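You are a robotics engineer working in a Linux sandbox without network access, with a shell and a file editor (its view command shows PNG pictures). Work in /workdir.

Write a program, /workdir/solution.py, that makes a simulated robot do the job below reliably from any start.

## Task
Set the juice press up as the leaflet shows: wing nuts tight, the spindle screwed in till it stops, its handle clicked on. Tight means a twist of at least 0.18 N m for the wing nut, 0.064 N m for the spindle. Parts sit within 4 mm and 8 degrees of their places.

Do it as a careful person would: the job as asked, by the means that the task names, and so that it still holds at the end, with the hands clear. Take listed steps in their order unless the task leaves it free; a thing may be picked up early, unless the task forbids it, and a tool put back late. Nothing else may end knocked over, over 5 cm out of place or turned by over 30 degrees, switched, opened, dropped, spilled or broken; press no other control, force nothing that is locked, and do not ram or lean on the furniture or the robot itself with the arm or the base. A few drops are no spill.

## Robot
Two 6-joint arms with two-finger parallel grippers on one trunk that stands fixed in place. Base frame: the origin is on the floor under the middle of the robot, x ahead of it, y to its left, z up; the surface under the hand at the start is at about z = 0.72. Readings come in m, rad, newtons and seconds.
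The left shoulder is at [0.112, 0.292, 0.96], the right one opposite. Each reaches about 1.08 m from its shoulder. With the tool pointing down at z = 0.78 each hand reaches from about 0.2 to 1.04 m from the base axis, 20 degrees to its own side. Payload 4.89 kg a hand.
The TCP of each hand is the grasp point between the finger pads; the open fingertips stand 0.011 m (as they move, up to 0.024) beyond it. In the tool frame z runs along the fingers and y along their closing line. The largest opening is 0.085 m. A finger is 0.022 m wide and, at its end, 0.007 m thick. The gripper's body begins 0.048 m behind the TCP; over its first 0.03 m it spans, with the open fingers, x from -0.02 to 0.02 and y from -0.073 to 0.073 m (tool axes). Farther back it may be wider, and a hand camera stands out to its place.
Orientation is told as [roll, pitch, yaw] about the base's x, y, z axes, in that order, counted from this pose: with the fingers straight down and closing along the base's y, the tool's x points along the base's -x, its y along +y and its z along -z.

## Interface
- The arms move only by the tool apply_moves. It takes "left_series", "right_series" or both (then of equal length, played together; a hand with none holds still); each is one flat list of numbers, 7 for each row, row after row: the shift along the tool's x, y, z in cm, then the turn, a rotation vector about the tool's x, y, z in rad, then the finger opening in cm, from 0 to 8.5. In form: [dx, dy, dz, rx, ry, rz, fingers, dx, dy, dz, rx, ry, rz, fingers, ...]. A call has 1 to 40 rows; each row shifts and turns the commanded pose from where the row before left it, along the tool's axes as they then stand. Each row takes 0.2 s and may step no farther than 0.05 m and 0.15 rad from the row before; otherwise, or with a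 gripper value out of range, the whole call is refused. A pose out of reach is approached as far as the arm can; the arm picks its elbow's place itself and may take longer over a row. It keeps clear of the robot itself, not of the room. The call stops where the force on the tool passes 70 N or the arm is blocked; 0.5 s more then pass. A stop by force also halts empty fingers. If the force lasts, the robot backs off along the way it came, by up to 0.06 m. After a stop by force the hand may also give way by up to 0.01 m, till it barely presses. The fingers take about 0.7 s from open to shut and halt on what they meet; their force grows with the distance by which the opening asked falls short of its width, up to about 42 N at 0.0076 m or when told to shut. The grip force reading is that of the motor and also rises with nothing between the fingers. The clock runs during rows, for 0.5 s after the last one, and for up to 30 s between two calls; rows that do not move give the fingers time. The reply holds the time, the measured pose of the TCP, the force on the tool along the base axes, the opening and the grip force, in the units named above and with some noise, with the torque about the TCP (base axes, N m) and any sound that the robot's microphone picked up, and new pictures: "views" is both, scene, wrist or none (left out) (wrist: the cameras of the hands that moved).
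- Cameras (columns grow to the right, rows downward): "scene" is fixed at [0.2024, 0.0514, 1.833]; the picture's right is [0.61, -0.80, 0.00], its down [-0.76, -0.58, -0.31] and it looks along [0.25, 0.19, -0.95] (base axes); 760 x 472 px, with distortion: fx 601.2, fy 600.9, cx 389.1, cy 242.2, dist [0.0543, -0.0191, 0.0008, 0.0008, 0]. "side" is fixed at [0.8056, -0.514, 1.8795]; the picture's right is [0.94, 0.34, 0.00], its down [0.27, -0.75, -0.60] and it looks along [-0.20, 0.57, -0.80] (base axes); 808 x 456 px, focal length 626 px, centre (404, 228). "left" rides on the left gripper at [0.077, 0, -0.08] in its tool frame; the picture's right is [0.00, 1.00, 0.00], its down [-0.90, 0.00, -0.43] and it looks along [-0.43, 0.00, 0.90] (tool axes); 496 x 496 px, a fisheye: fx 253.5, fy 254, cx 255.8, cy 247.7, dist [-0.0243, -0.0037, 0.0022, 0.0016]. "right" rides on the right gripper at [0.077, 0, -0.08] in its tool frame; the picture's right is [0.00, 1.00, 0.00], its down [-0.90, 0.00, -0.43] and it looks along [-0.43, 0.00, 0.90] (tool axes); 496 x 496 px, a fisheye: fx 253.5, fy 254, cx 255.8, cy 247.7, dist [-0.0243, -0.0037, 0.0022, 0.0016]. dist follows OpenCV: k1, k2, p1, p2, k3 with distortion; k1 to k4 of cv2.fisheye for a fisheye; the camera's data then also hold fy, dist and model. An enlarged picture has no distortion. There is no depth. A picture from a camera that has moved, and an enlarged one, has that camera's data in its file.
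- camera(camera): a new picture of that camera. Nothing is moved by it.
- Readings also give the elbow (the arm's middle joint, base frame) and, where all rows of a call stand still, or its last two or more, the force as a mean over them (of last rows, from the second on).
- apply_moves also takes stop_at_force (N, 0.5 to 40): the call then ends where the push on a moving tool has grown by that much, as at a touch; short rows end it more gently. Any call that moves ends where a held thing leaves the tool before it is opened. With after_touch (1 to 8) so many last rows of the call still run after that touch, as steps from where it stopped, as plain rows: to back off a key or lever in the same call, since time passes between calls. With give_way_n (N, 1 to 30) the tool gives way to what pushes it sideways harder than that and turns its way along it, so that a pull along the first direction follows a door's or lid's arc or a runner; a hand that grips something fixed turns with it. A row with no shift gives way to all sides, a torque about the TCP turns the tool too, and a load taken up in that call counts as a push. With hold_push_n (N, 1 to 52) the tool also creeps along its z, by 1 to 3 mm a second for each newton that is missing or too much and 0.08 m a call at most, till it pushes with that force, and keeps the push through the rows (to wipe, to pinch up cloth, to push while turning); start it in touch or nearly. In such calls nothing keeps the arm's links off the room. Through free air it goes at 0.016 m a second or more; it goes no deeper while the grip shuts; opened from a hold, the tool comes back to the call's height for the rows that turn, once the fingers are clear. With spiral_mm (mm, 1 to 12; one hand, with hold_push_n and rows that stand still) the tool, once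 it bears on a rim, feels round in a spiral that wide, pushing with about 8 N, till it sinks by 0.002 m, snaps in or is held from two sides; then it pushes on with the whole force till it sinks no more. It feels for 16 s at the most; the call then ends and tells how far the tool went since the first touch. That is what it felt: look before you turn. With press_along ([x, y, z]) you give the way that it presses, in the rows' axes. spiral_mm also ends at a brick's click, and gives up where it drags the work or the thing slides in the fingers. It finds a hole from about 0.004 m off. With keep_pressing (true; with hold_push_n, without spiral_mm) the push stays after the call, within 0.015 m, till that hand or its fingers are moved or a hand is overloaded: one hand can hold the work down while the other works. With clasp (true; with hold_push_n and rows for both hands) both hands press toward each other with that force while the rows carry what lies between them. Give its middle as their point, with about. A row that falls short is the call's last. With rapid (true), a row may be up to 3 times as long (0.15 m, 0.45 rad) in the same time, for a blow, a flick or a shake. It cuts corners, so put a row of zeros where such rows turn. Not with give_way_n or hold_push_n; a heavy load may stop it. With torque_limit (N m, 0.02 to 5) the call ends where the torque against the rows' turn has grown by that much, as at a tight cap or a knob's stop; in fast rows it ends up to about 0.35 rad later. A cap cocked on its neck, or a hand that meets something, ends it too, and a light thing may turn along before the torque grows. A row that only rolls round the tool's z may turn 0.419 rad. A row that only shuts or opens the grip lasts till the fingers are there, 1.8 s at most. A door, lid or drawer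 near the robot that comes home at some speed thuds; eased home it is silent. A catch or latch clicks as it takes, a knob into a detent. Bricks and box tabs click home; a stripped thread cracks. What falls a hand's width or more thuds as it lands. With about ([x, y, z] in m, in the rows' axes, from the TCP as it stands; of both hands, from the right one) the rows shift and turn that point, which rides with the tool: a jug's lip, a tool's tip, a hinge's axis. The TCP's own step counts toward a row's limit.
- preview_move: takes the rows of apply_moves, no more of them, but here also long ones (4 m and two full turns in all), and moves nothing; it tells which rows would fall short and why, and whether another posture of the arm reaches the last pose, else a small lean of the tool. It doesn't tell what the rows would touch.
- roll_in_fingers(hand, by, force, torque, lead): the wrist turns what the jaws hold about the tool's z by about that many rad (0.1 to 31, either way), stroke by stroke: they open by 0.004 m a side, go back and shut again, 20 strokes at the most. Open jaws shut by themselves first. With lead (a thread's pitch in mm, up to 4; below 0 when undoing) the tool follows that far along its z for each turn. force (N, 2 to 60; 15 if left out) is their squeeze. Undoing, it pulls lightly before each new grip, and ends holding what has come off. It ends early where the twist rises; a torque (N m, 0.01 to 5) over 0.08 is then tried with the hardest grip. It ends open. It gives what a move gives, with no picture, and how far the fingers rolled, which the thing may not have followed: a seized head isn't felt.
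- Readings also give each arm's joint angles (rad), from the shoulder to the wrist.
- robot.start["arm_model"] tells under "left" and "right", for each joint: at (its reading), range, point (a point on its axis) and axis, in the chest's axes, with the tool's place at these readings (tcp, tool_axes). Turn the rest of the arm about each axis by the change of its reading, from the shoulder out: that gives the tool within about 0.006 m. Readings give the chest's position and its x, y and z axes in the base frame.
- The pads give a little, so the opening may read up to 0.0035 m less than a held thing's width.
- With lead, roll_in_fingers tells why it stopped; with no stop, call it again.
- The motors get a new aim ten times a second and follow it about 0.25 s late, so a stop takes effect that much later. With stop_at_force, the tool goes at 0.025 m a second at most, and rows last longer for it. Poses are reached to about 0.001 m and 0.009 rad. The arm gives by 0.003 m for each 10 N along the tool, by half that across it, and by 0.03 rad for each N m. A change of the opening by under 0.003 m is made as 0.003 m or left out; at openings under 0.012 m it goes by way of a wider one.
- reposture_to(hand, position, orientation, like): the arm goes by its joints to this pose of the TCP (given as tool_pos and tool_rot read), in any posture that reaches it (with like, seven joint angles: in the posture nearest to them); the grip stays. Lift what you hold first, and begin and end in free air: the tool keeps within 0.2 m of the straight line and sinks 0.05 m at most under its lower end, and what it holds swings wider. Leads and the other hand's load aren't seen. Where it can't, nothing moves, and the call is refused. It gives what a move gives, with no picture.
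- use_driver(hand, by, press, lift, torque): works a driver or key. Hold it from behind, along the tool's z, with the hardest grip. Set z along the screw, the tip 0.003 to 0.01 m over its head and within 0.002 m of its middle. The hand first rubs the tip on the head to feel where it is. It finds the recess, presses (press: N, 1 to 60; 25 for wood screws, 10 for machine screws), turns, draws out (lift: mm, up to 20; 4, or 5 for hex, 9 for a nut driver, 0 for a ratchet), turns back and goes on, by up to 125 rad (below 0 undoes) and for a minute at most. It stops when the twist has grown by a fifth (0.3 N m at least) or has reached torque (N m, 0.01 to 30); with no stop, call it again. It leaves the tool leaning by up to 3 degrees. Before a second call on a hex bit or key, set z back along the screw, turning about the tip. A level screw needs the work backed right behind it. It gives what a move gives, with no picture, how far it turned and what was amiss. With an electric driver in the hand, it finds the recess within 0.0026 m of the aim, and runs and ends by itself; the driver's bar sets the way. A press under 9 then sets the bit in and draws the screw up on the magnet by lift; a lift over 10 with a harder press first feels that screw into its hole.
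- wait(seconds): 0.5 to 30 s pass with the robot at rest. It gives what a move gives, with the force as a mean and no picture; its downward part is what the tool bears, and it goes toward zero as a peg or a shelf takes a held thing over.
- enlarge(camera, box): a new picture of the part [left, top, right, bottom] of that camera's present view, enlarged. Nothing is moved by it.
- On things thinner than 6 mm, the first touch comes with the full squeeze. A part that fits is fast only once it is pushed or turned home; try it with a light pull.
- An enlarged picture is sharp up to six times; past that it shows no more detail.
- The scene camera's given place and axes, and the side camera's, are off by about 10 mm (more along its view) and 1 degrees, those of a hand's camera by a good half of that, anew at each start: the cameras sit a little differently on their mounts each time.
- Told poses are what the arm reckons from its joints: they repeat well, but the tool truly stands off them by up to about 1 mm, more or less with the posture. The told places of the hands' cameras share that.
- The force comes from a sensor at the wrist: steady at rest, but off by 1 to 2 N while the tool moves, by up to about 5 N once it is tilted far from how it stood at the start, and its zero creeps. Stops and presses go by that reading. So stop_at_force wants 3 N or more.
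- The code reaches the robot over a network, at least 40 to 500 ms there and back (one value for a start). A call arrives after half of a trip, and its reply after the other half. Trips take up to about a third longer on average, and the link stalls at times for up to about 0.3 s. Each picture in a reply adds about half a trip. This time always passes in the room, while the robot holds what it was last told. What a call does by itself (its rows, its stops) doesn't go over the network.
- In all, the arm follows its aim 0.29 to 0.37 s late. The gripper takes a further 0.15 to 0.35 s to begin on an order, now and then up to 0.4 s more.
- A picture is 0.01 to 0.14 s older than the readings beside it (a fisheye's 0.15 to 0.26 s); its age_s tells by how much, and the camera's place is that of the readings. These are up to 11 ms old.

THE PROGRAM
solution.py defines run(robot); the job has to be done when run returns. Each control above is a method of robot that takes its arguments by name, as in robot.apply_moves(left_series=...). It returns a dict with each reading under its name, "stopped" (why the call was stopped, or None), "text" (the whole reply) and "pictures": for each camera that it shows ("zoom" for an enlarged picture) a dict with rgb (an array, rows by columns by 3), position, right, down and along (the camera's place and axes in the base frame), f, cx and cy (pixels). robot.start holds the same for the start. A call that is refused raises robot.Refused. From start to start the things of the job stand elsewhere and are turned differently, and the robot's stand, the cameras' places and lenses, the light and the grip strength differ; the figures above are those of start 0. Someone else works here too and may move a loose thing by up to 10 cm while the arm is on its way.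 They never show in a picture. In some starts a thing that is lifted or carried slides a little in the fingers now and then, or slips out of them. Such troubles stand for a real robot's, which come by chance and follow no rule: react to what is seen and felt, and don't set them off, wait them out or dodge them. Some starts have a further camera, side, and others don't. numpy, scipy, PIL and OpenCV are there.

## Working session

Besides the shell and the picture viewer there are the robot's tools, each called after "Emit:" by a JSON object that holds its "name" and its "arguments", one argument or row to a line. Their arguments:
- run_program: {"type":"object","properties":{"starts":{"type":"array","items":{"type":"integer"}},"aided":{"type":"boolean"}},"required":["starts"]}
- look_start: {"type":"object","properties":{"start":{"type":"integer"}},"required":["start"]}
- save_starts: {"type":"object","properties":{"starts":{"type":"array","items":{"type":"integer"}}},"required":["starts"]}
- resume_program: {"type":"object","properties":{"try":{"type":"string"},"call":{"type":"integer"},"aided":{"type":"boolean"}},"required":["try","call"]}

Start 0 reads:
time_s: 0.0
left_tool_pos: [0.4244, 0.4237, 1.1007]
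left_tool_rot: [0.002, 0.0, 0.0]
left_force: [0.0, 0.0, 0.0]
left_ft_torque: [0.0, 0.0, 0.0]
left_finger_gap: 0.0851
left_finger_force: 0.1
left_joint angles: [-0.386, -0.368, 0.0, 1.974, 1.607, 1.571, -0.386]
left_elbow: [-0.079, 0.356, 1.3559]
right_tool_pos: [0.5603, -0.0155, 1.0759]
right_tool_rot: [0.0, -0.002, 0.0]
right_force: [0.0, 0.0, 0.0]
right_ft_torque: [0.0, 0.0, 0.0]
right_finger_gap: 0.0851
right_finger_force: 0.1
right_joint angles: [0.469, 0.335, 0.0, 1.347, 1.682, 1.571, 0.469]
right_elbow: [0.181, -0.3509, 1.3608]
chest position: [-0.0001, -0.0001, 0.96]
chest axes: [[1.0, 0.0, 0.0], [0.0, 1.0, 0.0], [0.0, 0.0, 1.0]]
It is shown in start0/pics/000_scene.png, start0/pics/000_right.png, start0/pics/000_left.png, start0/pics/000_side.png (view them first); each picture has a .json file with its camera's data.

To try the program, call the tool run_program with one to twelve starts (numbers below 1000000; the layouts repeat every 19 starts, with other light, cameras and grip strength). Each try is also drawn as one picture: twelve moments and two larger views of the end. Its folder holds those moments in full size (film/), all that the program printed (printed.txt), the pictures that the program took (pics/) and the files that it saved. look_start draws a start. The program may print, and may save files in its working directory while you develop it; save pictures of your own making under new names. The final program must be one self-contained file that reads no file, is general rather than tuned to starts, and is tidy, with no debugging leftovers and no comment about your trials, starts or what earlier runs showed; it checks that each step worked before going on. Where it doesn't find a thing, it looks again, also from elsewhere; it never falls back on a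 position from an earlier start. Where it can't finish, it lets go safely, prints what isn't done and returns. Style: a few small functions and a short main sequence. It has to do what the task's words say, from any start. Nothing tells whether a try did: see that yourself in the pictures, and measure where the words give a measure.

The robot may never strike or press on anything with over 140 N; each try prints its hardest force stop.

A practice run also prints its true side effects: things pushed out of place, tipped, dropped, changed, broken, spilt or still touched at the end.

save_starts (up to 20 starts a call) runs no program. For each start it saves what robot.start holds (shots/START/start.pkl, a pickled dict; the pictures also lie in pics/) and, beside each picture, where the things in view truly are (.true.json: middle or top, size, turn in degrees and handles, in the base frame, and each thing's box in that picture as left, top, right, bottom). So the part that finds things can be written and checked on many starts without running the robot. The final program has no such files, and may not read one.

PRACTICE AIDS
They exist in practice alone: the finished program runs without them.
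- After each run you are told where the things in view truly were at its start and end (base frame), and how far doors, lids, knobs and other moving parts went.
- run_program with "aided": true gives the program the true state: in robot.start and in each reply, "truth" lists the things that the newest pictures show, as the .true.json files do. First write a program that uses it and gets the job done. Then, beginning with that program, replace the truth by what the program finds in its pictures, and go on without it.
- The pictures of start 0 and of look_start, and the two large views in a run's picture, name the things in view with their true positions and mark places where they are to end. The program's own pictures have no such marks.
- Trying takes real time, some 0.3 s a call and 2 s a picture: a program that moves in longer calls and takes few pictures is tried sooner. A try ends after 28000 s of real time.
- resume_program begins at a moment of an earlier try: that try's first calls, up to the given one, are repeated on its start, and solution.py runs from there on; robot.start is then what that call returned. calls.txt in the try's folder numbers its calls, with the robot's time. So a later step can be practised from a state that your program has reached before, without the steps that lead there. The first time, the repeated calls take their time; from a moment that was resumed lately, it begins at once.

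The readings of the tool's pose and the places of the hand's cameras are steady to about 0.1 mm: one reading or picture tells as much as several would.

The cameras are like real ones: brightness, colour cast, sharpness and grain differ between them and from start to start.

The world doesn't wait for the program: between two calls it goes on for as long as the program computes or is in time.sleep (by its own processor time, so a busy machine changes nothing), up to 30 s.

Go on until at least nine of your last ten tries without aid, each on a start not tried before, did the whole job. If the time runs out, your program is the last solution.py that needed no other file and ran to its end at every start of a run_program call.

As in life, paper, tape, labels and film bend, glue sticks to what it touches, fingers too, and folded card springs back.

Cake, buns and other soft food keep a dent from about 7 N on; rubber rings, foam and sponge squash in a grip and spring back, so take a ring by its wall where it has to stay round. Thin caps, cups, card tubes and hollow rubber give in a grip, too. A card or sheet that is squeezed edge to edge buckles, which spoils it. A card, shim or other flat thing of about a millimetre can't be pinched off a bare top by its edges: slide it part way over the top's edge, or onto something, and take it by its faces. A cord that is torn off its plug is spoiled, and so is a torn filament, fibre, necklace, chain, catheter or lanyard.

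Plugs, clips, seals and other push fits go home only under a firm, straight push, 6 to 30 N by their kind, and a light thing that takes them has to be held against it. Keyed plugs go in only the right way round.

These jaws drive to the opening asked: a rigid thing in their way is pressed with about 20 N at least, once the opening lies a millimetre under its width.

```bash
cd /workdir; ls -laR . | head -50; cat start0/pics/*.json; nproc; free -g; python3 -V
```

```text
.:
total 16
drwxr-xr-x  4 agent agent 4096 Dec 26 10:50 .
drwxr-xr-x 22 root  root  4096 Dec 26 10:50 ..
drwxr-xr-x  2 agent agent 4096 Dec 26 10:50 pics
drwxr-xr-x  3 agent agent 4096 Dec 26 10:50 start0

./pics:
total 8
drwxr-xr-x 2 agent agent 4096 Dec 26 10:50 .
drwxr-xr-x 4 agent agent 4096 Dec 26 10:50 ..

./start0:
total 12
drwxr-xr-x 3 agent agent 4096 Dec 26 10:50 .
drwxr-xr-x 4 agent agent 4096 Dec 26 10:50 ..
drwxr-xr-x 2 agent agent 4096 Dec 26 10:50 pics

./start0/pics:
total 1768
drwxr-xr-x 2 agent agent   4096 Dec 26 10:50 .
drwxr-xr-x 3 agent agent   4096 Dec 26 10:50 ..
-rw-r--r-- 1 agent agent    271 Jan  1  1970 000_left.json
-rw-r--r-- 1 agent agent 364016 Jan  1  1970 000_left.png
-rw-r--r-- 1 agent agent    273 Jan  1  1970 000_right.json
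-rw-r--r-- 1 agent agent 325856 Jan  1  1970 000_right.png
-rw-r--r-- 1 agent agent    274 Jan  1  1970 000_scene.json
-rw-r--r-- 1 agent agent 518327 Jan  1  1970 000_scene.png
-rw-r--r-- 1 agent agent    195 Jan  1  1970 000_side.json
-rw-r--r-- 1 agent agent 573069 Jan  1  1970 000_side.png
{"position": [0.3471, 0.424, 1.1811], "right": [-0.0024, 1.0, 0.0008], "down": [0.9022, 0.0018, 0.4314], "along": [0.4314, 0.0017, -0.9022], "f": 253.5, "cx": 255.8, "cy": 247.7, "fy": 254.0, "dist": [-0.0243, -0.0037, 0.0022, 0.0016], "model": "fisheye", "age_s": 0.191}{"position": [0.4835, -0.0152, 1.1558], "right": [-0.002, 1.0, -0.0006], "down": [0.9023, 0.0021, 0.4312], "along": [0.4312, 0.0003, -0.9023], "f": 253.5, "cx": 255.8, "cy": 247.7, "fy": 254.0, "dist": [-0.0243, -0.0037, 0.0022, 0.0016], "model": "fisheye", "age_s": 0.198}{"position": [0.2024, 0.0514, 1.833], "right": [0.6063, -0.7952, 0.0], "down": [-0.7559, -0.5763, -0.3106], "along": [0.247, 0.1883, -0.9505], "f": 601.2, "cx": 389.1, "cy": 242.2, "fy": 600.9, "dist": [0.0543, -0.0191, 0.0008, 0.0008, 0], "model": "radial", "age_s": 0.042}{"position": [0.8056, -0.514, 1.8795], "right": [0.9414, 0.3372, 0.0], "down": [0.2685, -0.7496, -0.605], "along": [-0.204, 0.5695, -0.7962], "f": 626.4, "cx": 404.0, "cy": 228.0, "age_s": 0.046}2
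               total        used        free      shared  buff/cache   available
Mem:               3           0           3           0           0           3
Swap:              0           0           0
Python 3.13.15
```

View /workdir/start0/pics/000_scene.png

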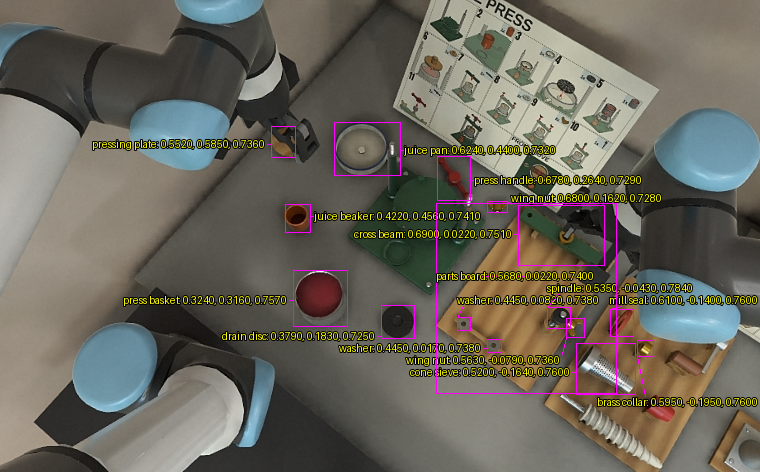

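View /workdir/start0/pics/000_right.png

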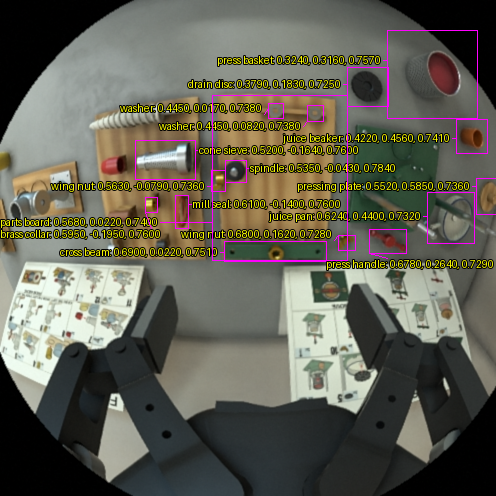

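View /workdir/start0/pics/000_left.png

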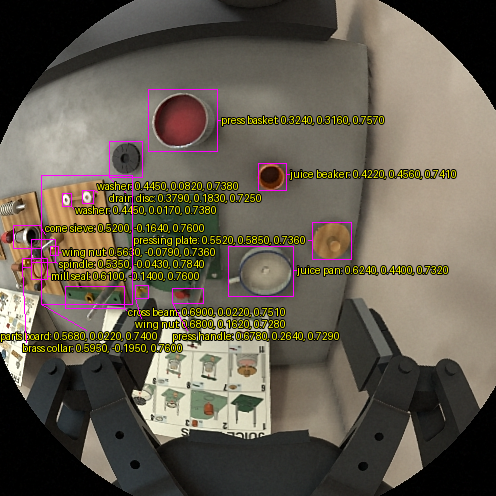

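View /workdir/start0/pics/000_side.png

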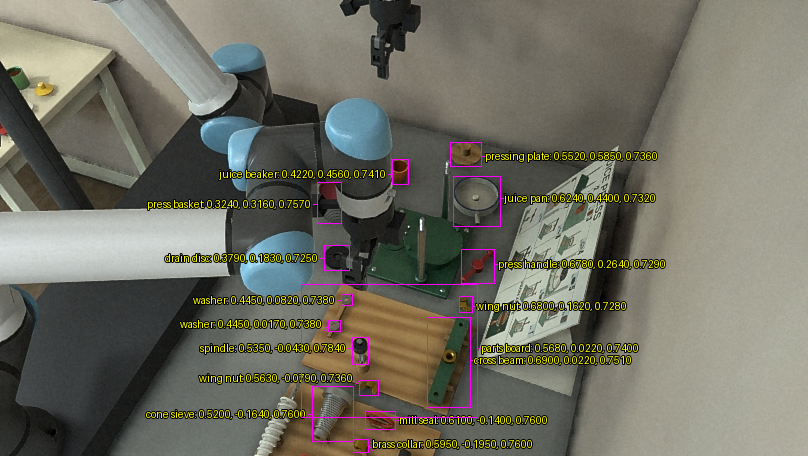

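Emit:
{"name": "save_starts", "arguments": {
  "starts": [0,1,2,3,4,5,6,7,8,9,10,11,12,13,14,15,16,17,18]
}}

```text
shots/0: start.pkl, pics/000_scene.true.json, pics/000_right.true.json, pics/000_left.true.json, pics/000_side.true.json
shots/1: start.pkl, pics/000_scene.true.json, pics/000_right.true.json, pics/000_left.true.json, pics/000_side.true.json
shots/2: start.pkl, pics/000_scene.true.json, pics/000_right.true.json, pics/000_left.true.json, pics/000_side.true.json
shots/3: start.pkl, pics/000_scene.true.json, pics/000_right.true.json, pics/000_left.true.json, pics/000_side.true.json
shots/4: start.pkl, pics/000_scene.true.json, pics/000_right.true.json, pics/000_left.true.json, pics/000_side.true.json
shots/5: start.pkl, pics/000_scene.true.json, pics/000_right.true.json, pics/000_left.true.json, pics/000_side.true.json
shots/6: start.pkl, pics/000_scene.true.json, pics/000_right.true.json, pics/000_left.true.json, pics/000_side.true.json
shots/7: start.pkl, pics/000_scene.true.json, pics/000_right.true.json, pics/000_left.true.json, pics/000_side.true.json
shots/8: start.pkl, pics/000_scene.true.json, pics/000_right.true.json, pics/000_left.true.json, pics/000_side.true.json
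shots/9: start.pkl, pics/000_scene.true.json, pics/000_right.true.json, pics/000_left.true.json, pics/000_side.true.json
shots/10: start.pkl, pics/000_scene.true.json, pics/000_right.true.json, pics/000_left.true.json, pics/000_side.true.json
shots/11: start.pkl, pics/000_scene.true.json, pics/000_right.true.json, pics/000_left.true.json, pics/000_side.true.json
shots/12: start.pkl, pics/000_scene.true.json, pics/000_right.true.json, pics/000_left.true.json, pics/000_side.true.json
shots/13: start.pkl, pics/000_scene.true.json, pics/000_right.true.json, pics/000_left.true.json, pics/000_side.true.json
shots/14: start.pkl, pics/000_scene.true.json, pics/000_right.true.json, pics/000_left.true.json, pics/000_side.true.json
shots/15: start.pkl, pics/000_scene.true.json, pics/000_right.true.json, pics/000_left.true.json, pics/000_side.true.json
shots/16: start.pkl, pics/000_scene.true.json, pics/000_right.true.json, pics/000_left.true.json, pics/000_side.true.json
shots/17: start.pkl, pics/000_scene.true.json, pics/000_right.true.json, pics/000_left.true.json, pics/000_side.true.json
shots/18: start.pkl, pics/000_scene.true.json, pics/000_right.true.json, pics/000_left.true.json, pics/000_side.true.json
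```

```bash
cd /workdir; ls shots/0 shots/0/pics; python3 -c "
import pickle, json
s=pickle.load(open('shots/0/start.pkl','rb'))
for k,v in s.items():
    if k=='pictures':
        for c,p in v.items(): print(c,{a:(b if a!='rgb' else b.shape) for a,b in p.items()})
    else: print(k,':',v)
print(open('shots/0/pics/000_scene.true.json').read())
"; pip list 2>/dev/null
```

```text
shots/0:
pics
start.pkl

shots/0/pics:
000_left.json
000_left.png
000_left.true.json
000_right.json
000_right.png
000_right.true.json
000_scene.json
000_scene.png
000_scene.true.json
000_side.json
000_side.png
000_side.true.json
stopped : None
text : time_s: 0.0
left_tool_pos: [0.4244, 0.4237, 1.1007]
left_tool_rot: [0.002, 0.0, 0.0]
left_force: [0.0, 0.0, 0.0]
left_ft_torque: [0.0, 0.0, 0.0]
left_finger_gap: 0.0851
left_finger_force: 0.1
left_joint angles: [-0.386, -0.368, 0.0, 1.974, 1.607, 1.571, -0.386]
left_elbow: [-0.079, 0.356, 1.3559]
right_tool_pos: [0.5603, -0.0155, 1.0759]
right_tool_rot: [0.0, -0.002, 0.0]
right_force: [0.0, 0.0, 0.0]
right_ft_torque: [0.0, 0.0, 0.0]
right_finger_gap: 0.0851
right_finger_force: 0.1
right_joint angles: [0.469, 0.335, 0.0, 1.347, 1.682, 1.571, 0.469]
right_elbow: [0.181, -0.3509, 1.3608]
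chest position: [-0.0001, -0.0001, 0.96]
chest axes: [[1.0, 0.0, 0.0], [0.0, 1.0, 0.0], [0.0, 0.0, 1.0]]
time_s : 0.0
left_tool_pos : [0.4244, 0.4237, 1.1007]
left_tool_rot : [0.002, 0.0, 0.0]
left_force : [0.0, 0.0, 0.0]
left_ft_torque : [0.0, 0.0, 0.0]
left_finger_gap : 0.0851
left_finger_force : 0.1
left_joint angles : [-0.386, -0.368, 0.0, 1.974, 1.607, 1.571, -0.386]
left_elbow : [-0.079, 0.356, 1.3559]
right_tool_pos : [0.5603, -0.0155, 1.0759]
right_tool_rot : [0.0, -0.002, 0.0]
right_force : [0.0, 0.0, 0.0]
right_ft_torque : [0.0, 0.0, 0.0]
right_finger_gap : 0.0851
right_finger_force : 0.1
right_joint angles : [0.469, 0.335, 0.0, 1.347, 1.682, 1.571, 0.469]
right_elbow : [0.181, -0.3509, 1.3608]
chest position : [-0.0001, -0.0001, 0.96]
chest axes : [[1.0, 0.0, 0.0], [0.0, 1.0, 0.0], [0.0, 0.0, 1.0]]
scene {'position': array([0.2024, 0.0514, 1.833 ]), 'right': array([ 0.6063, -0.7952,  0.    ]), 'down': array([-0.7559, -0.5763, -0.3106]), 'along': array([ 0.247 ,  0.1883, -0.9505]), 'f': 601.2, 'cx': 389.1, 'cy': 242.2, 'fy': 600.9, 'dist': array([ 0.0543, -0.0191,  0.0008,  0.0008,  0.    ]), 'model': 'radial', 'age_s': 0.042, 'rgb': (472, 760, 3)}
right {'position': array([ 0.4835, -0.0152,  1.1558]), 'right': array([-2.e-03,  1.e+00, -6.e-04]), 'down': array([0.9023, 0.0021, 0.4312]), 'along': array([ 4.312e-01,  3.000e-04, -9.023e-01]), 'f': 253.5, 'cx': 255.8, 'cy': 247.7, 'fy': 254.0, 'dist': array([-0.0243, -0.0037,  0.0022,  0.0016]), 'model': 'fisheye', 'age_s': 0.198, 'rgb': (496, 496, 3)}
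left {'position': array([0.3471, 0.424 , 1.1811]), 'right': array([-2.4e-03,  1.0e+00,  8.0e-04]), 'down': array([0.9022, 0.0018, 0.4314]), 'along': array([ 0.4314,  0.0017, -0.9022]), 'f': 253.5, 'cx': 255.8, 'cy': 247.7, 'fy': 254.0, 'dist': array([-0.0243, -0.0037,  0.0022,  0.0016]), 'model': 'fisheye', 'age_s': 0.191, 'rgb': (496, 496, 3)}
side {'position': array([ 0.8056, -0.514 ,  1.8795]), 'right': array([0.9414, 0.3372, 0.    ]), 'down': array([ 0.2685, -0.7496, -0.605 ]), 'along': array([-0.204 ,  0.5695, -0.7962]), 'f': 626.4, 'cx': 404.0, 'cy': 228.0, 'age_s': 0.046, 'rgb': (456, 808, 3)}
arm_model : {'left': {'at': [-0.38659, -0.36879, 0.0, 1.97449, 1.60675, 1.57149, -0.38642], 'range': [[-2.96706, 2.96706], [-1.65806, 1.95477], [0.0, 0.0], [0.03491, 2.86234], [-1.15192, 4.76475], [-2.96706, 2.96706], [-3.05433, 3.05433]], 'point': [[0.06, 0.42, 0.0], [0.112, 0.2922, 0.0], [0.112, 0.2922, 0.0], [-0.0793, 0.3557, 0.3964], [0.2836, 0.5034, 0.3828], [0.3314, 0.3858, 0.3828], [0.4242, 0.4236, 0.2829]], 'axis': [[0.0, 0.0, -1.0], [-0.377, 0.9262, 0.0], [0.0, 0.0, 0.0], [-0.377, 0.9262, 0.0], [0.377, -0.9262, 0.0], [0.9262, 0.377, 0.0012], [-0.0009, -0.0011, 1.0]], 'slides': [False, False, False, False, False, False, False], 'tcp': [0.4243, 0.4238, 0.1408], 'tool_axes': [[-1.0, -0.0001, -0.0009], [-0.0001, 1.0, 0.0011], [0.0009, 0.0011, -1.0]]}, 'right': {'at': [0.47002, 0.33458, 0.0, 1.34757, 1.68302, 1.57132, 0.47019], 'range': [[-2.96706, 2.96706], [-1.65806, 1.95477], [0.0, 0.0], [0.03491, 2.86234], [-1.15192, 4.76475], [-2.96706, 2.96706], [-3.05433, 3.05433]], 'point': [[0.06, -0.42, 0.0], [-0.0025, -0.297, 0.0], [-0.0025, -0.297, 0.0], [0.1812, -0.3506, 0.4014], [0.5286, -0.1741, 0.3579], [0.471, -0.0609, 0.3579], [0.5603, -0.0156, 0.258]], 'axis': [[0.0, 0.0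, 1.0], [-0.4529, 0.8915, 0.0], [0.0, 0.0, 0.0], [-0.4529, 0.8915, 0.0], [0.4529, -0.8915, 0.0], [-0.8915, -0.4529, -0.0008], [0.001, -0.0001, -1.0]], 'slides': [False, False, False, False, False, False, False], 'tcp': [0.5604, -0.0156, 0.1159], 'tool_axes': [[-1.0, 0.0001, -0.001], [0.0001, 1.0, -0.0001], [0.001, -0.0001, -1.0]]}}
{"time_s": 0.0, "things": [{"name": "juice beaker", "centre": [0.422, 0.456, 0.741], "size": [0.044, 0.043, 0.042], "yaw": -54.0, "tilt": 0, "foot_top_z": [0.72, 0.762], "box": [285, 204, 310, 232]}, {"name": "juice pan", "centre": [0.624, 0.44, 0.732], "size": [0.107, 0.134, 0.024], "yaw": 19.0, "tilt": 0, "foot_top_z": [0.72, 0.744], "box": [334, 122, 400, 175]}, {"name": "drain disc", "centre": [0.379, 0.183, 0.725], "size": [0.059, 0.059, 0.01], "yaw": -52.0, "tilt": 0, "foot_top_z": [0.72, 0.73], "box": [381, 305, 414, 338]}, {"name": "press basket", "centre": [0.324, 0.316, 0.757], "size": [0.086, 0.086, 0.075], "yaw": 106.0, "tilt": 0, "foot_top_z": [0.72, 0.795], "box": [293, 270, 347, 326]}, {"name": "pressing plate", "centre": [0.552, 0.585, 0.736], "size": [0.078, 0.078, 0.032], "yaw": -8.0, "tilt": 0, "foot_top_z": [0.72, 0.752], "box": [271, 126, 295, 157]}, {"name": "cross beam", "centre": [0.69, 0.022, 0.751], "size": [0.184, 0.028, 0.026], "yaw": -90.0, "tilt": 0, "foot_top_z": [0.738, 0.764], "box": [518, 205, 604, 265]}, {"name": "washer", "centre": [0.445, 0.082, 0.738], "size": [0.023, 0.023, 0.003], "yaw": -90.0, "tilt": 0, "foot_top_z": [0.737, 0.74], "box": [457, 317, 470, 330]}, {"name": "washer", "centre": [0.445, 0.017, 0.738], "size": [0.023, 0.023, 0.003], "yaw": -90.0, "tilt": 0, "foot_top_z": [0.737, 0.74], "box": [487, 339, 501, 352]}, {"name": "wing nut", "centre": [0.68, 0.162, 0.728], "size": [0.038, 0.016, 0.021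], "yaw": 125.0, "tilt": 90, "foot_top_z": [0.72, 0.736], "box": [487, 201, 507, 212]}, {"name": "wing nut", "centre": [0.563, -0.079, 0.736], "size": [0.038, 0.016, 0.021], "yaw": 1.0, "tilt": 90, "foot_top_z": [0.728, 0.744], "box": [566, 318, 584, 337]}, {"name": "spindle", "centre": [0.535, -0.043, 0.784], "size": [0.027, 0.027, 0.113], "yaw": -90.0, "tilt": 0, "foot_top_z": [0.728, 0.841], "box": [547, 307, 570, 328]}, {"name": "press handle", "centre": [0.678, 0.264, 0.729], "size": [0.104, 0.025, 0.018], "yaw": 69.0, "tilt": 0, "foot_top_z": [0.72, 0.738], "box": [437, 156, 470, 200]}, {"name": "mill seal", "centre": [0.61, -0.14, 0.76], "size": [0.054, 0.054, 0.006], "yaw": -13.0, "tilt": 90, "foot_top_z": [0.733, 0.787], "box": [610, 309, 633, 336]}, {"name": "cone sieve", "centre": [0.52, -0.164, 0.76], "size": [0.054, 0.054, 0.088], "yaw": 89.0, "tilt": 90, "foot_top_z": [0.733, 0.787], "box": [576, 343, 635, 394]}, {"name": "parts board", "centre": [0.568, 0.022, 0.74], "size": [0.2, 0.305, 0.04], "yaw": -90.0, "tilt": 0, "foot_top_z": [0.72, 0.76], "box": [436, 203, 616, 393]}, {"name": "brass collar", "centre": [0.595, -0.195, 0.76], "size": [0.023, 0.023, 0.012], "yaw": -124.0, "tilt": 90, "foot_top_z": [0.748, 0.772], "box": [637, 340, 653, 356]}]}
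```

```bash
cd /workdir; python3 -c "
import json,pickle,numpy as np
for s in range(19):
    T={}
    for c in ['scene','right','left','side']:
        try: d=json.load(open(f'shots/{s}/pics/000_{c}.true.json'))
        except: continue
        for t in d['things']: T[(t['name'],tuple(t['centre']))]=t
    st=pickle.load(open(f'shots/{s}/start.pkl','rb'))
    print('START',s,st['left_tool_pos'],st['right_tool_pos'],st['chest position'],list(st['pictures']))
    for k,t in sorted(T.items()): print('   ',t['name'],t['centre'],t['size'],t['yaw'],t['tilt'],t['foot_top_z'], {a:b for a,b in t.items() if a not in ('name','centre','size','yaw','tilt','foot_top_z','box')} or '')
" > all_truth.txt; head -130 all_truth.txt; grep START all_truth.txt
python3 -c "
from PIL import Image
for k,ss in enumerate([range(0,6),range(6,12),range(12,19)]):
    W=Image.new('RGB',(760*2,472*4 if k==2 else 472*3))
    for i,s in enumerate(ss):
        im=Image.open(f'shots/{s}/pics/000_scene.png'); print(im.size)
        W.paste(im,((i%2)*760,(i//2)*472))
    W.save(f'pics/m{k}.png')
"
```

```text
START 0 [0.4244, 0.4237, 1.1007] [0.5603, -0.0155, 1.0759] [-0.0001, -0.0001, 0.96] ['scene', 'right', 'left', 'side']
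    brass collar [0.595, -0.195, 0.76] [0.023, 0.023, 0.012] -124.0 90 [0.748, 0.772] 
    cone sieve [0.52, -0.164, 0.76] [0.054, 0.054, 0.088] 89.0 90 [0.733, 0.787] 
    cross beam [0.69, 0.022, 0.751] [0.184, 0.028, 0.026] -90.0 0 [0.738, 0.764] 
    drain disc [0.379, 0.183, 0.725] [0.059, 0.059, 0.01] -52.0 0 [0.72, 0.73] 
    juice beaker [0.422, 0.456, 0.741] [0.044, 0.043, 0.042] -54.0 0 [0.72, 0.762] 
    juice pan [0.624, 0.44, 0.732] [0.107, 0.134, 0.024] 19.0 0 [0.72, 0.744] 
    mill seal [0.61, -0.14, 0.76] [0.054, 0.054, 0.006] -13.0 90 [0.733, 0.787] 
    parts board [0.568, 0.022, 0.74] [0.2, 0.305, 0.04] -90.0 0 [0.72, 0.76] 
    press basket [0.324, 0.316, 0.757] [0.086, 0.086, 0.075] 106.0 0 [0.72, 0.795] 
    press handle [0.678, 0.264, 0.729] [0.104, 0.025, 0.018] 69.0 0 [0.72, 0.738] 
    pressing plate [0.552, 0.585, 0.736] [0.078, 0.078, 0.032] -8.0 0 [0.72, 0.752] 
    spindle [0.535, -0.043, 0.784] [0.027, 0.027, 0.113] -90.0 0 [0.728, 0.841] 
    washer [0.445, 0.017, 0.738] [0.023, 0.023, 0.003] -90.0 0 [0.737, 0.74] 
    washer [0.445, 0.082, 0.738] [0.023, 0.023, 0.003] -90.0 0 [0.737, 0.74] 
    wing nut [0.563, -0.079, 0.736] [0.038, 0.016, 0.021] 1.0 90 [0.728, 0.744] 
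    wing nut [0.68, 0.162, 0.728] [0.038, 0.016, 0.021] 125.0 90 [0.72, 0.736] 
START 1 [0.39, 0.4715, 1.1257] [0.4705, 0.0603, 1.1586] [-0.0001, 0.0001, 0.9601] ['scene', 'right', 'left', 'side']
    cone sieve [0.57, -0.114, 0.76] [0.054, 0.054, 0.088] 89.0 90 [0.733, 0.787] 
    cross beam [0.709, 0.007, 0.746] [0.184, 0.028, 0.026] -8.0 33 [0.728, 0.765] 
    drain disc [0.601, 0.16, 0.733] [0.059, 0.059, 0.01] -26.0 0 [0.728, 0.738] 
    juice beaker [0.436, 0.496, 0.741] [0.044, 0.043, 0.042] 162.0 0 [0.72, 0.762] 
    juice pan [0.7, 0.5, 0.732] [0.107, 0.134, 0.024] -95.0 0 [0.72, 0.744] 
    press basket [0.395, 0.344, 0.757] [0.086, 0.086, 0.075] -108.0 0 [0.72, 0.795] 
    press handle [0.739, 0.228, 0.729] [0.104, 0.025, 0.018] -112.0 0 [0.72, 0.738] 
    pressing plate [0.562, 0.518, 0.736] [0.078, 0.078, 0.032] -16.0 0 [0.72, 0.752] 
    spindle [0.585, 0.007, 0.784] [0.027, 0.027, 0.113] -90.0 0 [0.728, 0.841] 
    washer [0.495, 0.067, 0.738] [0.023, 0.023, 0.003] -90.0 0 [0.737, 0.74] 
    washer [0.495, 0.132, 0.738] [0.023, 0.023, 0.003] -90.0 0 [0.737, 0.74] 
    wing nut [0.358, -0.02, 0.728] [0.038, 0.016, 0.021] 179.0 90 [0.72, 0.736] 
    wing nut [0.362, 0.182, 0.728] [0.038, 0.016, 0.021] 51.0 90 [0.72, 0.736] 
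START 2 [0.3429, 0.4436, 1.1398] [0.4748, 0.0017, 1.1372] [-0.0001, 0.0001, 0.96] ['scene', 'right', 'left', 'side']
    cross beam [0.485, -0.033, 0.742] [0.184, 0.028, 0.026] 121.0 1 [0.728, 0.757] 
    drain disc [0.44, 0.033, 0.725] [0.059, 0.059, 0.01] 154.0 0 [0.72, 0.73] 
    juice beaker [0.422, 0.52, 0.741] [0.044, 0.043, 0.042] 93.0 0 [0.72, 0.762] 
    juice pan [0.734, 0.385, 0.732] [0.107, 0.134, 0.024] -97.0 0 [0.72, 0.744] 
    parts board [0.649, -0.018, 0.74] [0.2, 0.305, 0.04] -89.0 0 [0.72, 0.76] 
    press basket [0.401, 0.276, 0.757] [0.086, 0.086, 0.075] 131.0 0 [0.72, 0.795] 
    press handle [0.681, 0.062, 0.737] [0.104, 0.025, 0.018] 39.0 0 [0.728, 0.746] 
    pressing plate [0.743, 0.502, 0.736] [0.078, 0.078, 0.032] -89.0 0 [0.72, 0.752] 
    spindle [0.618, -0.084, 0.784] [0.027, 0.027, 0.113] -89.0 0 [0.728, 0.841] 
    washer [0.526, 0.04, 0.738] [0.023, 0.023, 0.003] -89.0 0 [0.737, 0.74] 
    washer [0.527, -0.025, 0.738] [0.023, 0.023, 0.003] -89.0 0 [0.737, 0.74] 
    wing nut [0.541, 0.187, 0.729] [0.038, 0.016, 0.021] 163.0 88 [0.714, 0.744] 
    wing nut [0.735, -0.09, 0.736] [0.038, 0.016, 0.021] -103.0 90 [0.728, 0.744] 
START 3 [0.3822, 0.4999, 1.0914] [0.4697, 0.0653, 1.1247] [-0.0, -0.0001, 0.96] ['scene', 'right', 'left', 'side']
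    cross beam [0.498, 0.076, 0.747] [0.184, 0.028, 0.026] -10.0 9 [0.72, 0.773] 
    drain disc [0.401, -0.04, 0.725] [0.059, 0.059, 0.01] -136.0 0 [0.72, 0.73] 
    juice beaker [0.491, 0.372, 0.741] [0.044, 0.043, 0.042] -82.0 0 [0.72, 0.762] 
    juice pan [0.718, 0.438, 0.732] [0.107, 0.134, 0.024] 83.0 0 [0.72, 0.744] 
    parts board [0.668, 0.022, 0.74] [0.2, 0.305, 0.04] -90.0 0 [0.72, 0.76] 
    press basket [0.382, 0.423, 0.757] [0.086, 0.086, 0.075] 160.0 0 [0.72, 0.795] 
    press handle [0.453, 0.21, 0.729] [0.104, 0.025, 0.018] 90.0 0 [0.72, 0.738] 
    pressing plate [0.541, 0.52, 0.736] [0.078, 0.078, 0.032] -94.0 0 [0.72, 0.752] 
    spindle [0.635, -0.043, 0.784] [0.027, 0.027, 0.113] -90.0 0 [0.728, 0.841] 
    washer [0.545, 0.017, 0.738] [0.023, 0.023, 0.003] -90.0 0 [0.737, 0.74] 
    washer [0.545, 0.082, 0.739] [0.023, 0.023, 0.003] -90.0 8 [0.736, 0.742] 
    wing nut [0.797, 0.213, 0.728] [0.038, 0.016, 0.021] -93.0 90 [0.72, 0.736] 
    wing nut [0.877, -0.019, 0.728] [0.038, 0.016, 0.021] 22.0 90 [0.72, 0.736] 
START 4 [0.3801, 0.4118, 1.1159] [0.5606, 0.008, 1.0971] [-0.0001, -0.0, 0.9601] ['scene', 'right', 'left', 'side']
    auger [0.59, -0.214, 0.76] [0.032, 0.032, 0.188] -96.0 90 [0.744, 0.776] 
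    cone sieve [0.67, -0.164, 0.76] [0.054, 0.054, 0.088] 89.0 90 [0.733, 0.787] 
    cross beam [0.572, 0.059, 0.746] [0.184, 0.028, 0.026] 89.0 26 [0.728, 0.764] 
    drain disc [0.513, 0.125, 0.725] [0.059, 0.059, 0.01] 12.0 0 [0.72, 0.73] 
    juice beaker [0.809, 0.399, 0.741] [0.044, 0.043, 0.042] -1.0 0 [0.72, 0.762] 
    juice pan [0.789, 0.528, 0.732] [0.107, 0.134, 0.024] -47.0 0 [0.72, 0.744] 
    mill seal [0.76, -0.14, 0.76] [0.054, 0.054, 0.006] -13.0 90 [0.733, 0.787] 
    parts board [0.717, 0.022, 0.74] [0.2, 0.305, 0.04] -90.0 0 [0.72, 0.76] 
    press basket [0.636, 0.421, 0.757] [0.086, 0.086, 0.075] -89.0 0 [0.72, 0.795] 
    press handle [0.807, 0.198, 0.734] [0.104, 0.025, 0.018] 165.0 8 [0.717, 0.751] 
    pressing plate [0.499, 0.414, 0.736] [0.078, 0.078, 0.032] 92.0 0 [0.72, 0.752] 
    spindle [0.685, -0.043, 0.784] [0.027, 0.027, 0.113] -90.0 0 [0.728, 0.841] 
    washer [0.592, 0.082, 0.739] [0.023, 0.023, 0.003] -91.0 26 [0.733, 0.746] 
    washer [0.593, 0.017, 0.74] [0.023, 0.023, 0.003] -90.0 24 [0.734, 0.746] 
    wing nut [0.418, 0.07, 0.728] [0.038, 0.016, 0.021] 166.0 90 [0.72, 0.736] 
    wing nut [0.649, 0.023, 0.736] [0.038, 0.016, 0.021] 125.0 90 [0.728, 0.744] 
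START 5 [0.4566, 0.4679, 1.0717] [0.5601, 0.0242, 1.0809] [-0.0001, 0.0, 0.96] ['scene', 'right', 'left', 'side']
    brass collar [0.645, -0.195, 0.76] [0.023, 0.023, 0.012] -124.0 90 [0.748, 0.772] 
    cone sieve [0.57, -0.164, 0.76] [0.054, 0.054, 0.088] 89.0 90 [0.733, 0.787] 
    cross beam [0.754, 0.188, 0.738] [0.184, 0.028, 0.026] 86.0 3 [0.72, 0.755] 
    drain disc [0.315, 0.133, 0.725] [0.059, 0.059, 0.01] -165.0 0 [0.72, 0.73] 
    juice beaker [0.366, 0.485, 0.741] [0.044, 0.043, 0.042] 83.0 0 [0.72, 0.762] 
    juice pan [0.689, 0.469, 0.732] [0.107, 0.134, 0.024] -86.0 0 [0.72, 0.744] 
    mill seal [0.66, -0.14, 0.76] [0.054, 0.054, 0.006] -13.0 90 [0.733, 0.787] 
    parts board [0.618, 0.022, 0.74] [0.2, 0.305, 0.04] -90.0 0 [0.72, 0.76] 
    press basket [0.408, 0.282, 0.757] [0.086, 0.086, 0.075] -172.0 0 [0.72, 0.795] 
    press handle [0.595, 0.048, 0.737] [0.104, 0.025, 0.018] -120.0 0 [0.728, 0.746] 
    pressing plate [0.664, 0.592, 0.736] [0.078, 0.078, 0.032] 169.0 0 [0.72, 0.752] 
    spindle [0.585, -0.043, 0.784] [0.027, 0.027, 0.113] -90.0 0 [0.728, 0.841] 
    washer [0.495, 0.017, 0.738] [0.023, 0.023, 0.003] -90.0 0 [0.737, 0.74] 
    washer [0.495, 0.082, 0.738] [0.023, 0.023, 0.003] -90.0 0 [0.737, 0.74] 
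    wing nut [0.432, -0.048, 0.728] [0.038, 0.016, 0.021] 177.0 90 [0.72, 0.736] 
    wing nut [0.679, 0.141, 0.728] [0.038, 0.016, 0.021] -149.0 90 [0.72, 0.736] 
START 6 [0.492, 0.4385, 1.0909] [0.473, -0.0343, 1.1564] [0.0, 0.0001, 0.9598] ['scene', 'right', 'left', 'side']
    cross beam [0.719, 0.012, 0.752] [0.184, 0.028, 0.026] -144.0 1 [0.737, 0.766] 
    drain disc [0.73, 0.022, 0.733] [0.059, 0.059, 0.01] -90.0 0 [0.728, 0.738] 
    juice beaker [0.486, 0.348, 0.741] [0.044, 0.043, 0.042] -63.0 0 [0.72, 0.762] 
    juice pan [0.819, 0.389, 0.732] [0.107, 0.134, 0.024] -94.0 0 [0.72, 0.744] 
    press basket [0.611, 0.496, 0.757] [0.086, 0.086, 0.075] -53.0 0 [0.72, 0.795] 
    press handle [0.535, 0.15, 0.729] [0.104, 0.025, 0.018] 152.0 0 [0.72, 0.738] 
    pressing plate [0.97, 0.516, 0.736] [0.078, 0.078, 0.032] -102.0 0 [0.72, 0.752] 
    spindle [0.735, -0.093, 0.784] [0.027, 0.027, 0.113] -90.0 0 [0.728, 0.841] 
    washer [0.645, -0.033, 0.739] [0.023, 0.023, 0.003] -91.0 1 [0.737, 0.74] 
    washer [0.645, 0.032, 0.738] [0.023, 0.023, 0.003] -90.0 0 [0.737, 0.74] 
    wing nut [0.916, -0.107, 0.736] [0.038, 0.016, 0.021] 51.0 90 [0.728, 0.744] 
    wing nut [0.929, -0.053, 0.728] [0.038, 0.016, 0.021] -5.0 90 [0.714, 0.743] 
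START 7 [0.5042, 0.3953, 1.1218] [0.5548, -0.0832, 1.0862] [0.0002, 0.0, 0.96] ['scene', 'right', 'left', 'side']
    auger [0.54, -0.264, 0.76] [0.032, 0.032, 0.188] -96.0 90 [0.744, 0.776] 
    cone sieve [0.62, -0.214, 0.76] [0.054, 0.054, 0.088] 89.0 90 [0.733, 0.787] 
    cross beam [0.734, 0.087, 0.74] [0.184, 0.028, 0.026] 40.0 5 [0.72, 0.759] 
    drain disc [0.428, 0.103, 0.725] [0.059, 0.059, 0.01] 45.0 0 [0.72, 0.73] 
    juice beaker [0.438, 0.496, 0.741] [0.044, 0.043, 0.042] 45.0 0 [0.72, 0.762] 
    juice pan [0.738, 0.434, 0.732] [0.107, 0.134, 0.024] -80.0 0 [0.72, 0.744] 
    mill seal [0.71, -0.19, 0.76] [0.054, 0.054, 0.006] -13.0 90 [0.733, 0.787] 
    parts board [0.668, -0.028, 0.74] [0.2, 0.305, 0.04] -90.0 0 [0.72, 0.76] 
    press basket [0.52, 0.383, 0.757] [0.086, 0.086, 0.075] 106.0 0 [0.72, 0.795] 
    press handle [0.446, 0.236, 0.729] [0.104, 0.025, 0.018] -144.0 0 [0.72, 0.738] 
    pressing plate [0.601, 0.496, 0.736] [0.078, 0.078, 0.032] -180.0 0 [0.72, 0.752] 
    spindle [0.635, -0.093, 0.784] [0.027, 0.027, 0.113] -90.0 0 [0.728, 0.841] 
    washer [0.545, -0.033, 0.738] [0.023, 0.023, 0.003] -90.0 0 [0.737, 0.74] 
    washer [0.545, 0.032, 0.738] [0.023, 0.023, 0.003] -90.0 0 [0.737, 0.74] 
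    wing nut [0.752, -0.089, 0.736] [0.038, 0.016, 0.021] -125.0 90 [0.728, 0.744] 
    wing nut [0.763, -0.027, 0.736] [0.038, 0.016, 0.021] 144.0 90 [0.728, 0.744] 
START 8 [0.4196, 0.3715, 1.0863] [0.4742, 0.0006, 1.1577] [0.0001, -0.0002, 0.9599] ['scene', 'right', 'left', 'side']
    cross beam [0.84, -0.028, 0.751] [0.184, 0.028, 0.026] -90.0 0 [0.738, 0.764] 
    drain disc [0.491, -0.033, 0.725] [0.059, 0.059, 0.01] 178.0 0 [0.72, 0.73] 
    juice beaker [0.446, 0.442, 0.741] [0.044, 0.043, 0.042] 20.0 0 [0.72, 0.762] 
    juice pan [0.788, 0.416, 0.732] [0.107, 0.134, 0.024] -86.0 0 [0.72, 0.744] 
    press basket [0.504, 0.265, 0.757] [0.086, 0.086, 0.075] -48.0 0 [0.72, 0.795] 
    press handle [0.725, 0.067, 0.737] [0.104, 0.025, 0.018] 28.0 0 [0.728, 0.746] 
START 0 [0.4244, 0.4237, 1.1007] [0.5603, -0.0155, 1.0759] [-0.0001, -0.0001, 0.96] ['scene', 'right', 'left', 'side']
START 1 [0.39, 0.4715, 1.1257] [0.4705, 0.0603, 1.1586] [-0.0001, 0.0001, 0.9601] ['scene', 'right', 'left', 'side']
START 2 [0.3429, 0.4436, 1.1398] [0.4748, 0.0017, 1.1372] [-0.0001, 0.0001, 0.96] ['scene', 'right', 'left', 'side']
START 3 [0.3822, 0.4999, 1.0914] [0.4697, 0.0653, 1.1247] [-0.0, -0.0001, 0.96] ['scene', 'right', 'left', 'side']
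START 4 [0.3801, 0.4118, 1.1159] [0.5606, 0.008, 1.0971] [-0.0001, -0.0, 0.9601] ['scene', 'right', 'left', 'side']
START 5 [0.4566, 0.4679, 1.0717] [0.5601, 0.0242, 1.0809] [-0.0001, 0.0, 0.96] ['scene', 'right', 'left', 'side']
START 6 [0.492, 0.4385, 1.0909] [0.473, -0.0343, 1.1564] [0.0, 0.0001, 0.9598] ['scene', 'right', 'left', 'side']
START 7 [0.5042, 0.3953, 1.1218] [0.5548, -0.0832, 1.0862] [0.0002, 0.0, 0.96] ['scene', 'right', 'left', 'side']
START 8 [0.4196, 0.3715, 1.0863] [0.4742, 0.0006, 1.1577] [0.0001, -0.0002, 0.9599] ['scene', 'right', 'left', 'side']
START 9 [0.4418, 0.5302, 1.0908] [0.4739, 0.0098, 1.1404] [-0.0001, 0.0, 0.96] ['scene', 'right', 'left', 'side']
START 10 [0.6398, 0.4272, 1.1282] [0.4632, -0.101, 1.1544] [-0.0, -0.0001, 0.9599] ['scene', 'right', 'left', 'side']
START 11 [0.3797, 0.413, 1.0693] [0.4739, -0.0223, 1.1133] [-0.0001, 0.0, 0.9602] ['scene', 'right', 'left', 'side']
START 12 [0.3063, 0.4695, 1.1147] [0.4743, 0.0042, 1.1121] [-0.0, 0.0001, 0.96] ['scene', 'right', 'left', 'side']
START 13 [0.4918, 0.5388, 1.1421] [0.4704, 0.0603, 1.1147] [-0.0, 0.0001, 0.9598] ['scene', 'right', 'left', 'side']
START 14 [0.5053, 0.5276, 1.1317] [0.559, 0.027, 1.0693] [-0.0, 0.0002, 0.9602] ['scene', 'right', 'left', 'side']
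START 15 [0.4203, 0.3707, 1.1102] [0.5575, -0.0599, 1.0923] [-0.0, -0.0, 0.9598] ['scene', 'right', 'left', 'side']
START 16 [0.3396, 0.4461, 1.1273] [0.5611, 0.0057, 1.0946] [-0.0, 0.0, 0.9596] ['scene', 'right', 'left', 'side']
START 17 [0.3548, 0.4333, 1.122] [0.5593, -0.0315, 1.0951] [-0.0001, -0.0, 0.9601] ['scene', 'right', 'left', 'side']
START 18 [0.3095, 0.4673, 1.1568] [0.3854, 0.0467, 1.1001] [0.0, -0.0001, 0.9601] ['scene', 'right', 'left', 'side']
(760, 472)
(760, 472)
(760, 472)
(760, 472)
(760, 472)
(760, 472)
(760, 472)
(760, 472)
(760, 472)
(760, 472)
(760, 472)
(760, 472)
(760, 472)
(760, 472)
(760, 472)
(760, 472)
(760, 472)
(760, 472)
(760, 472)
```

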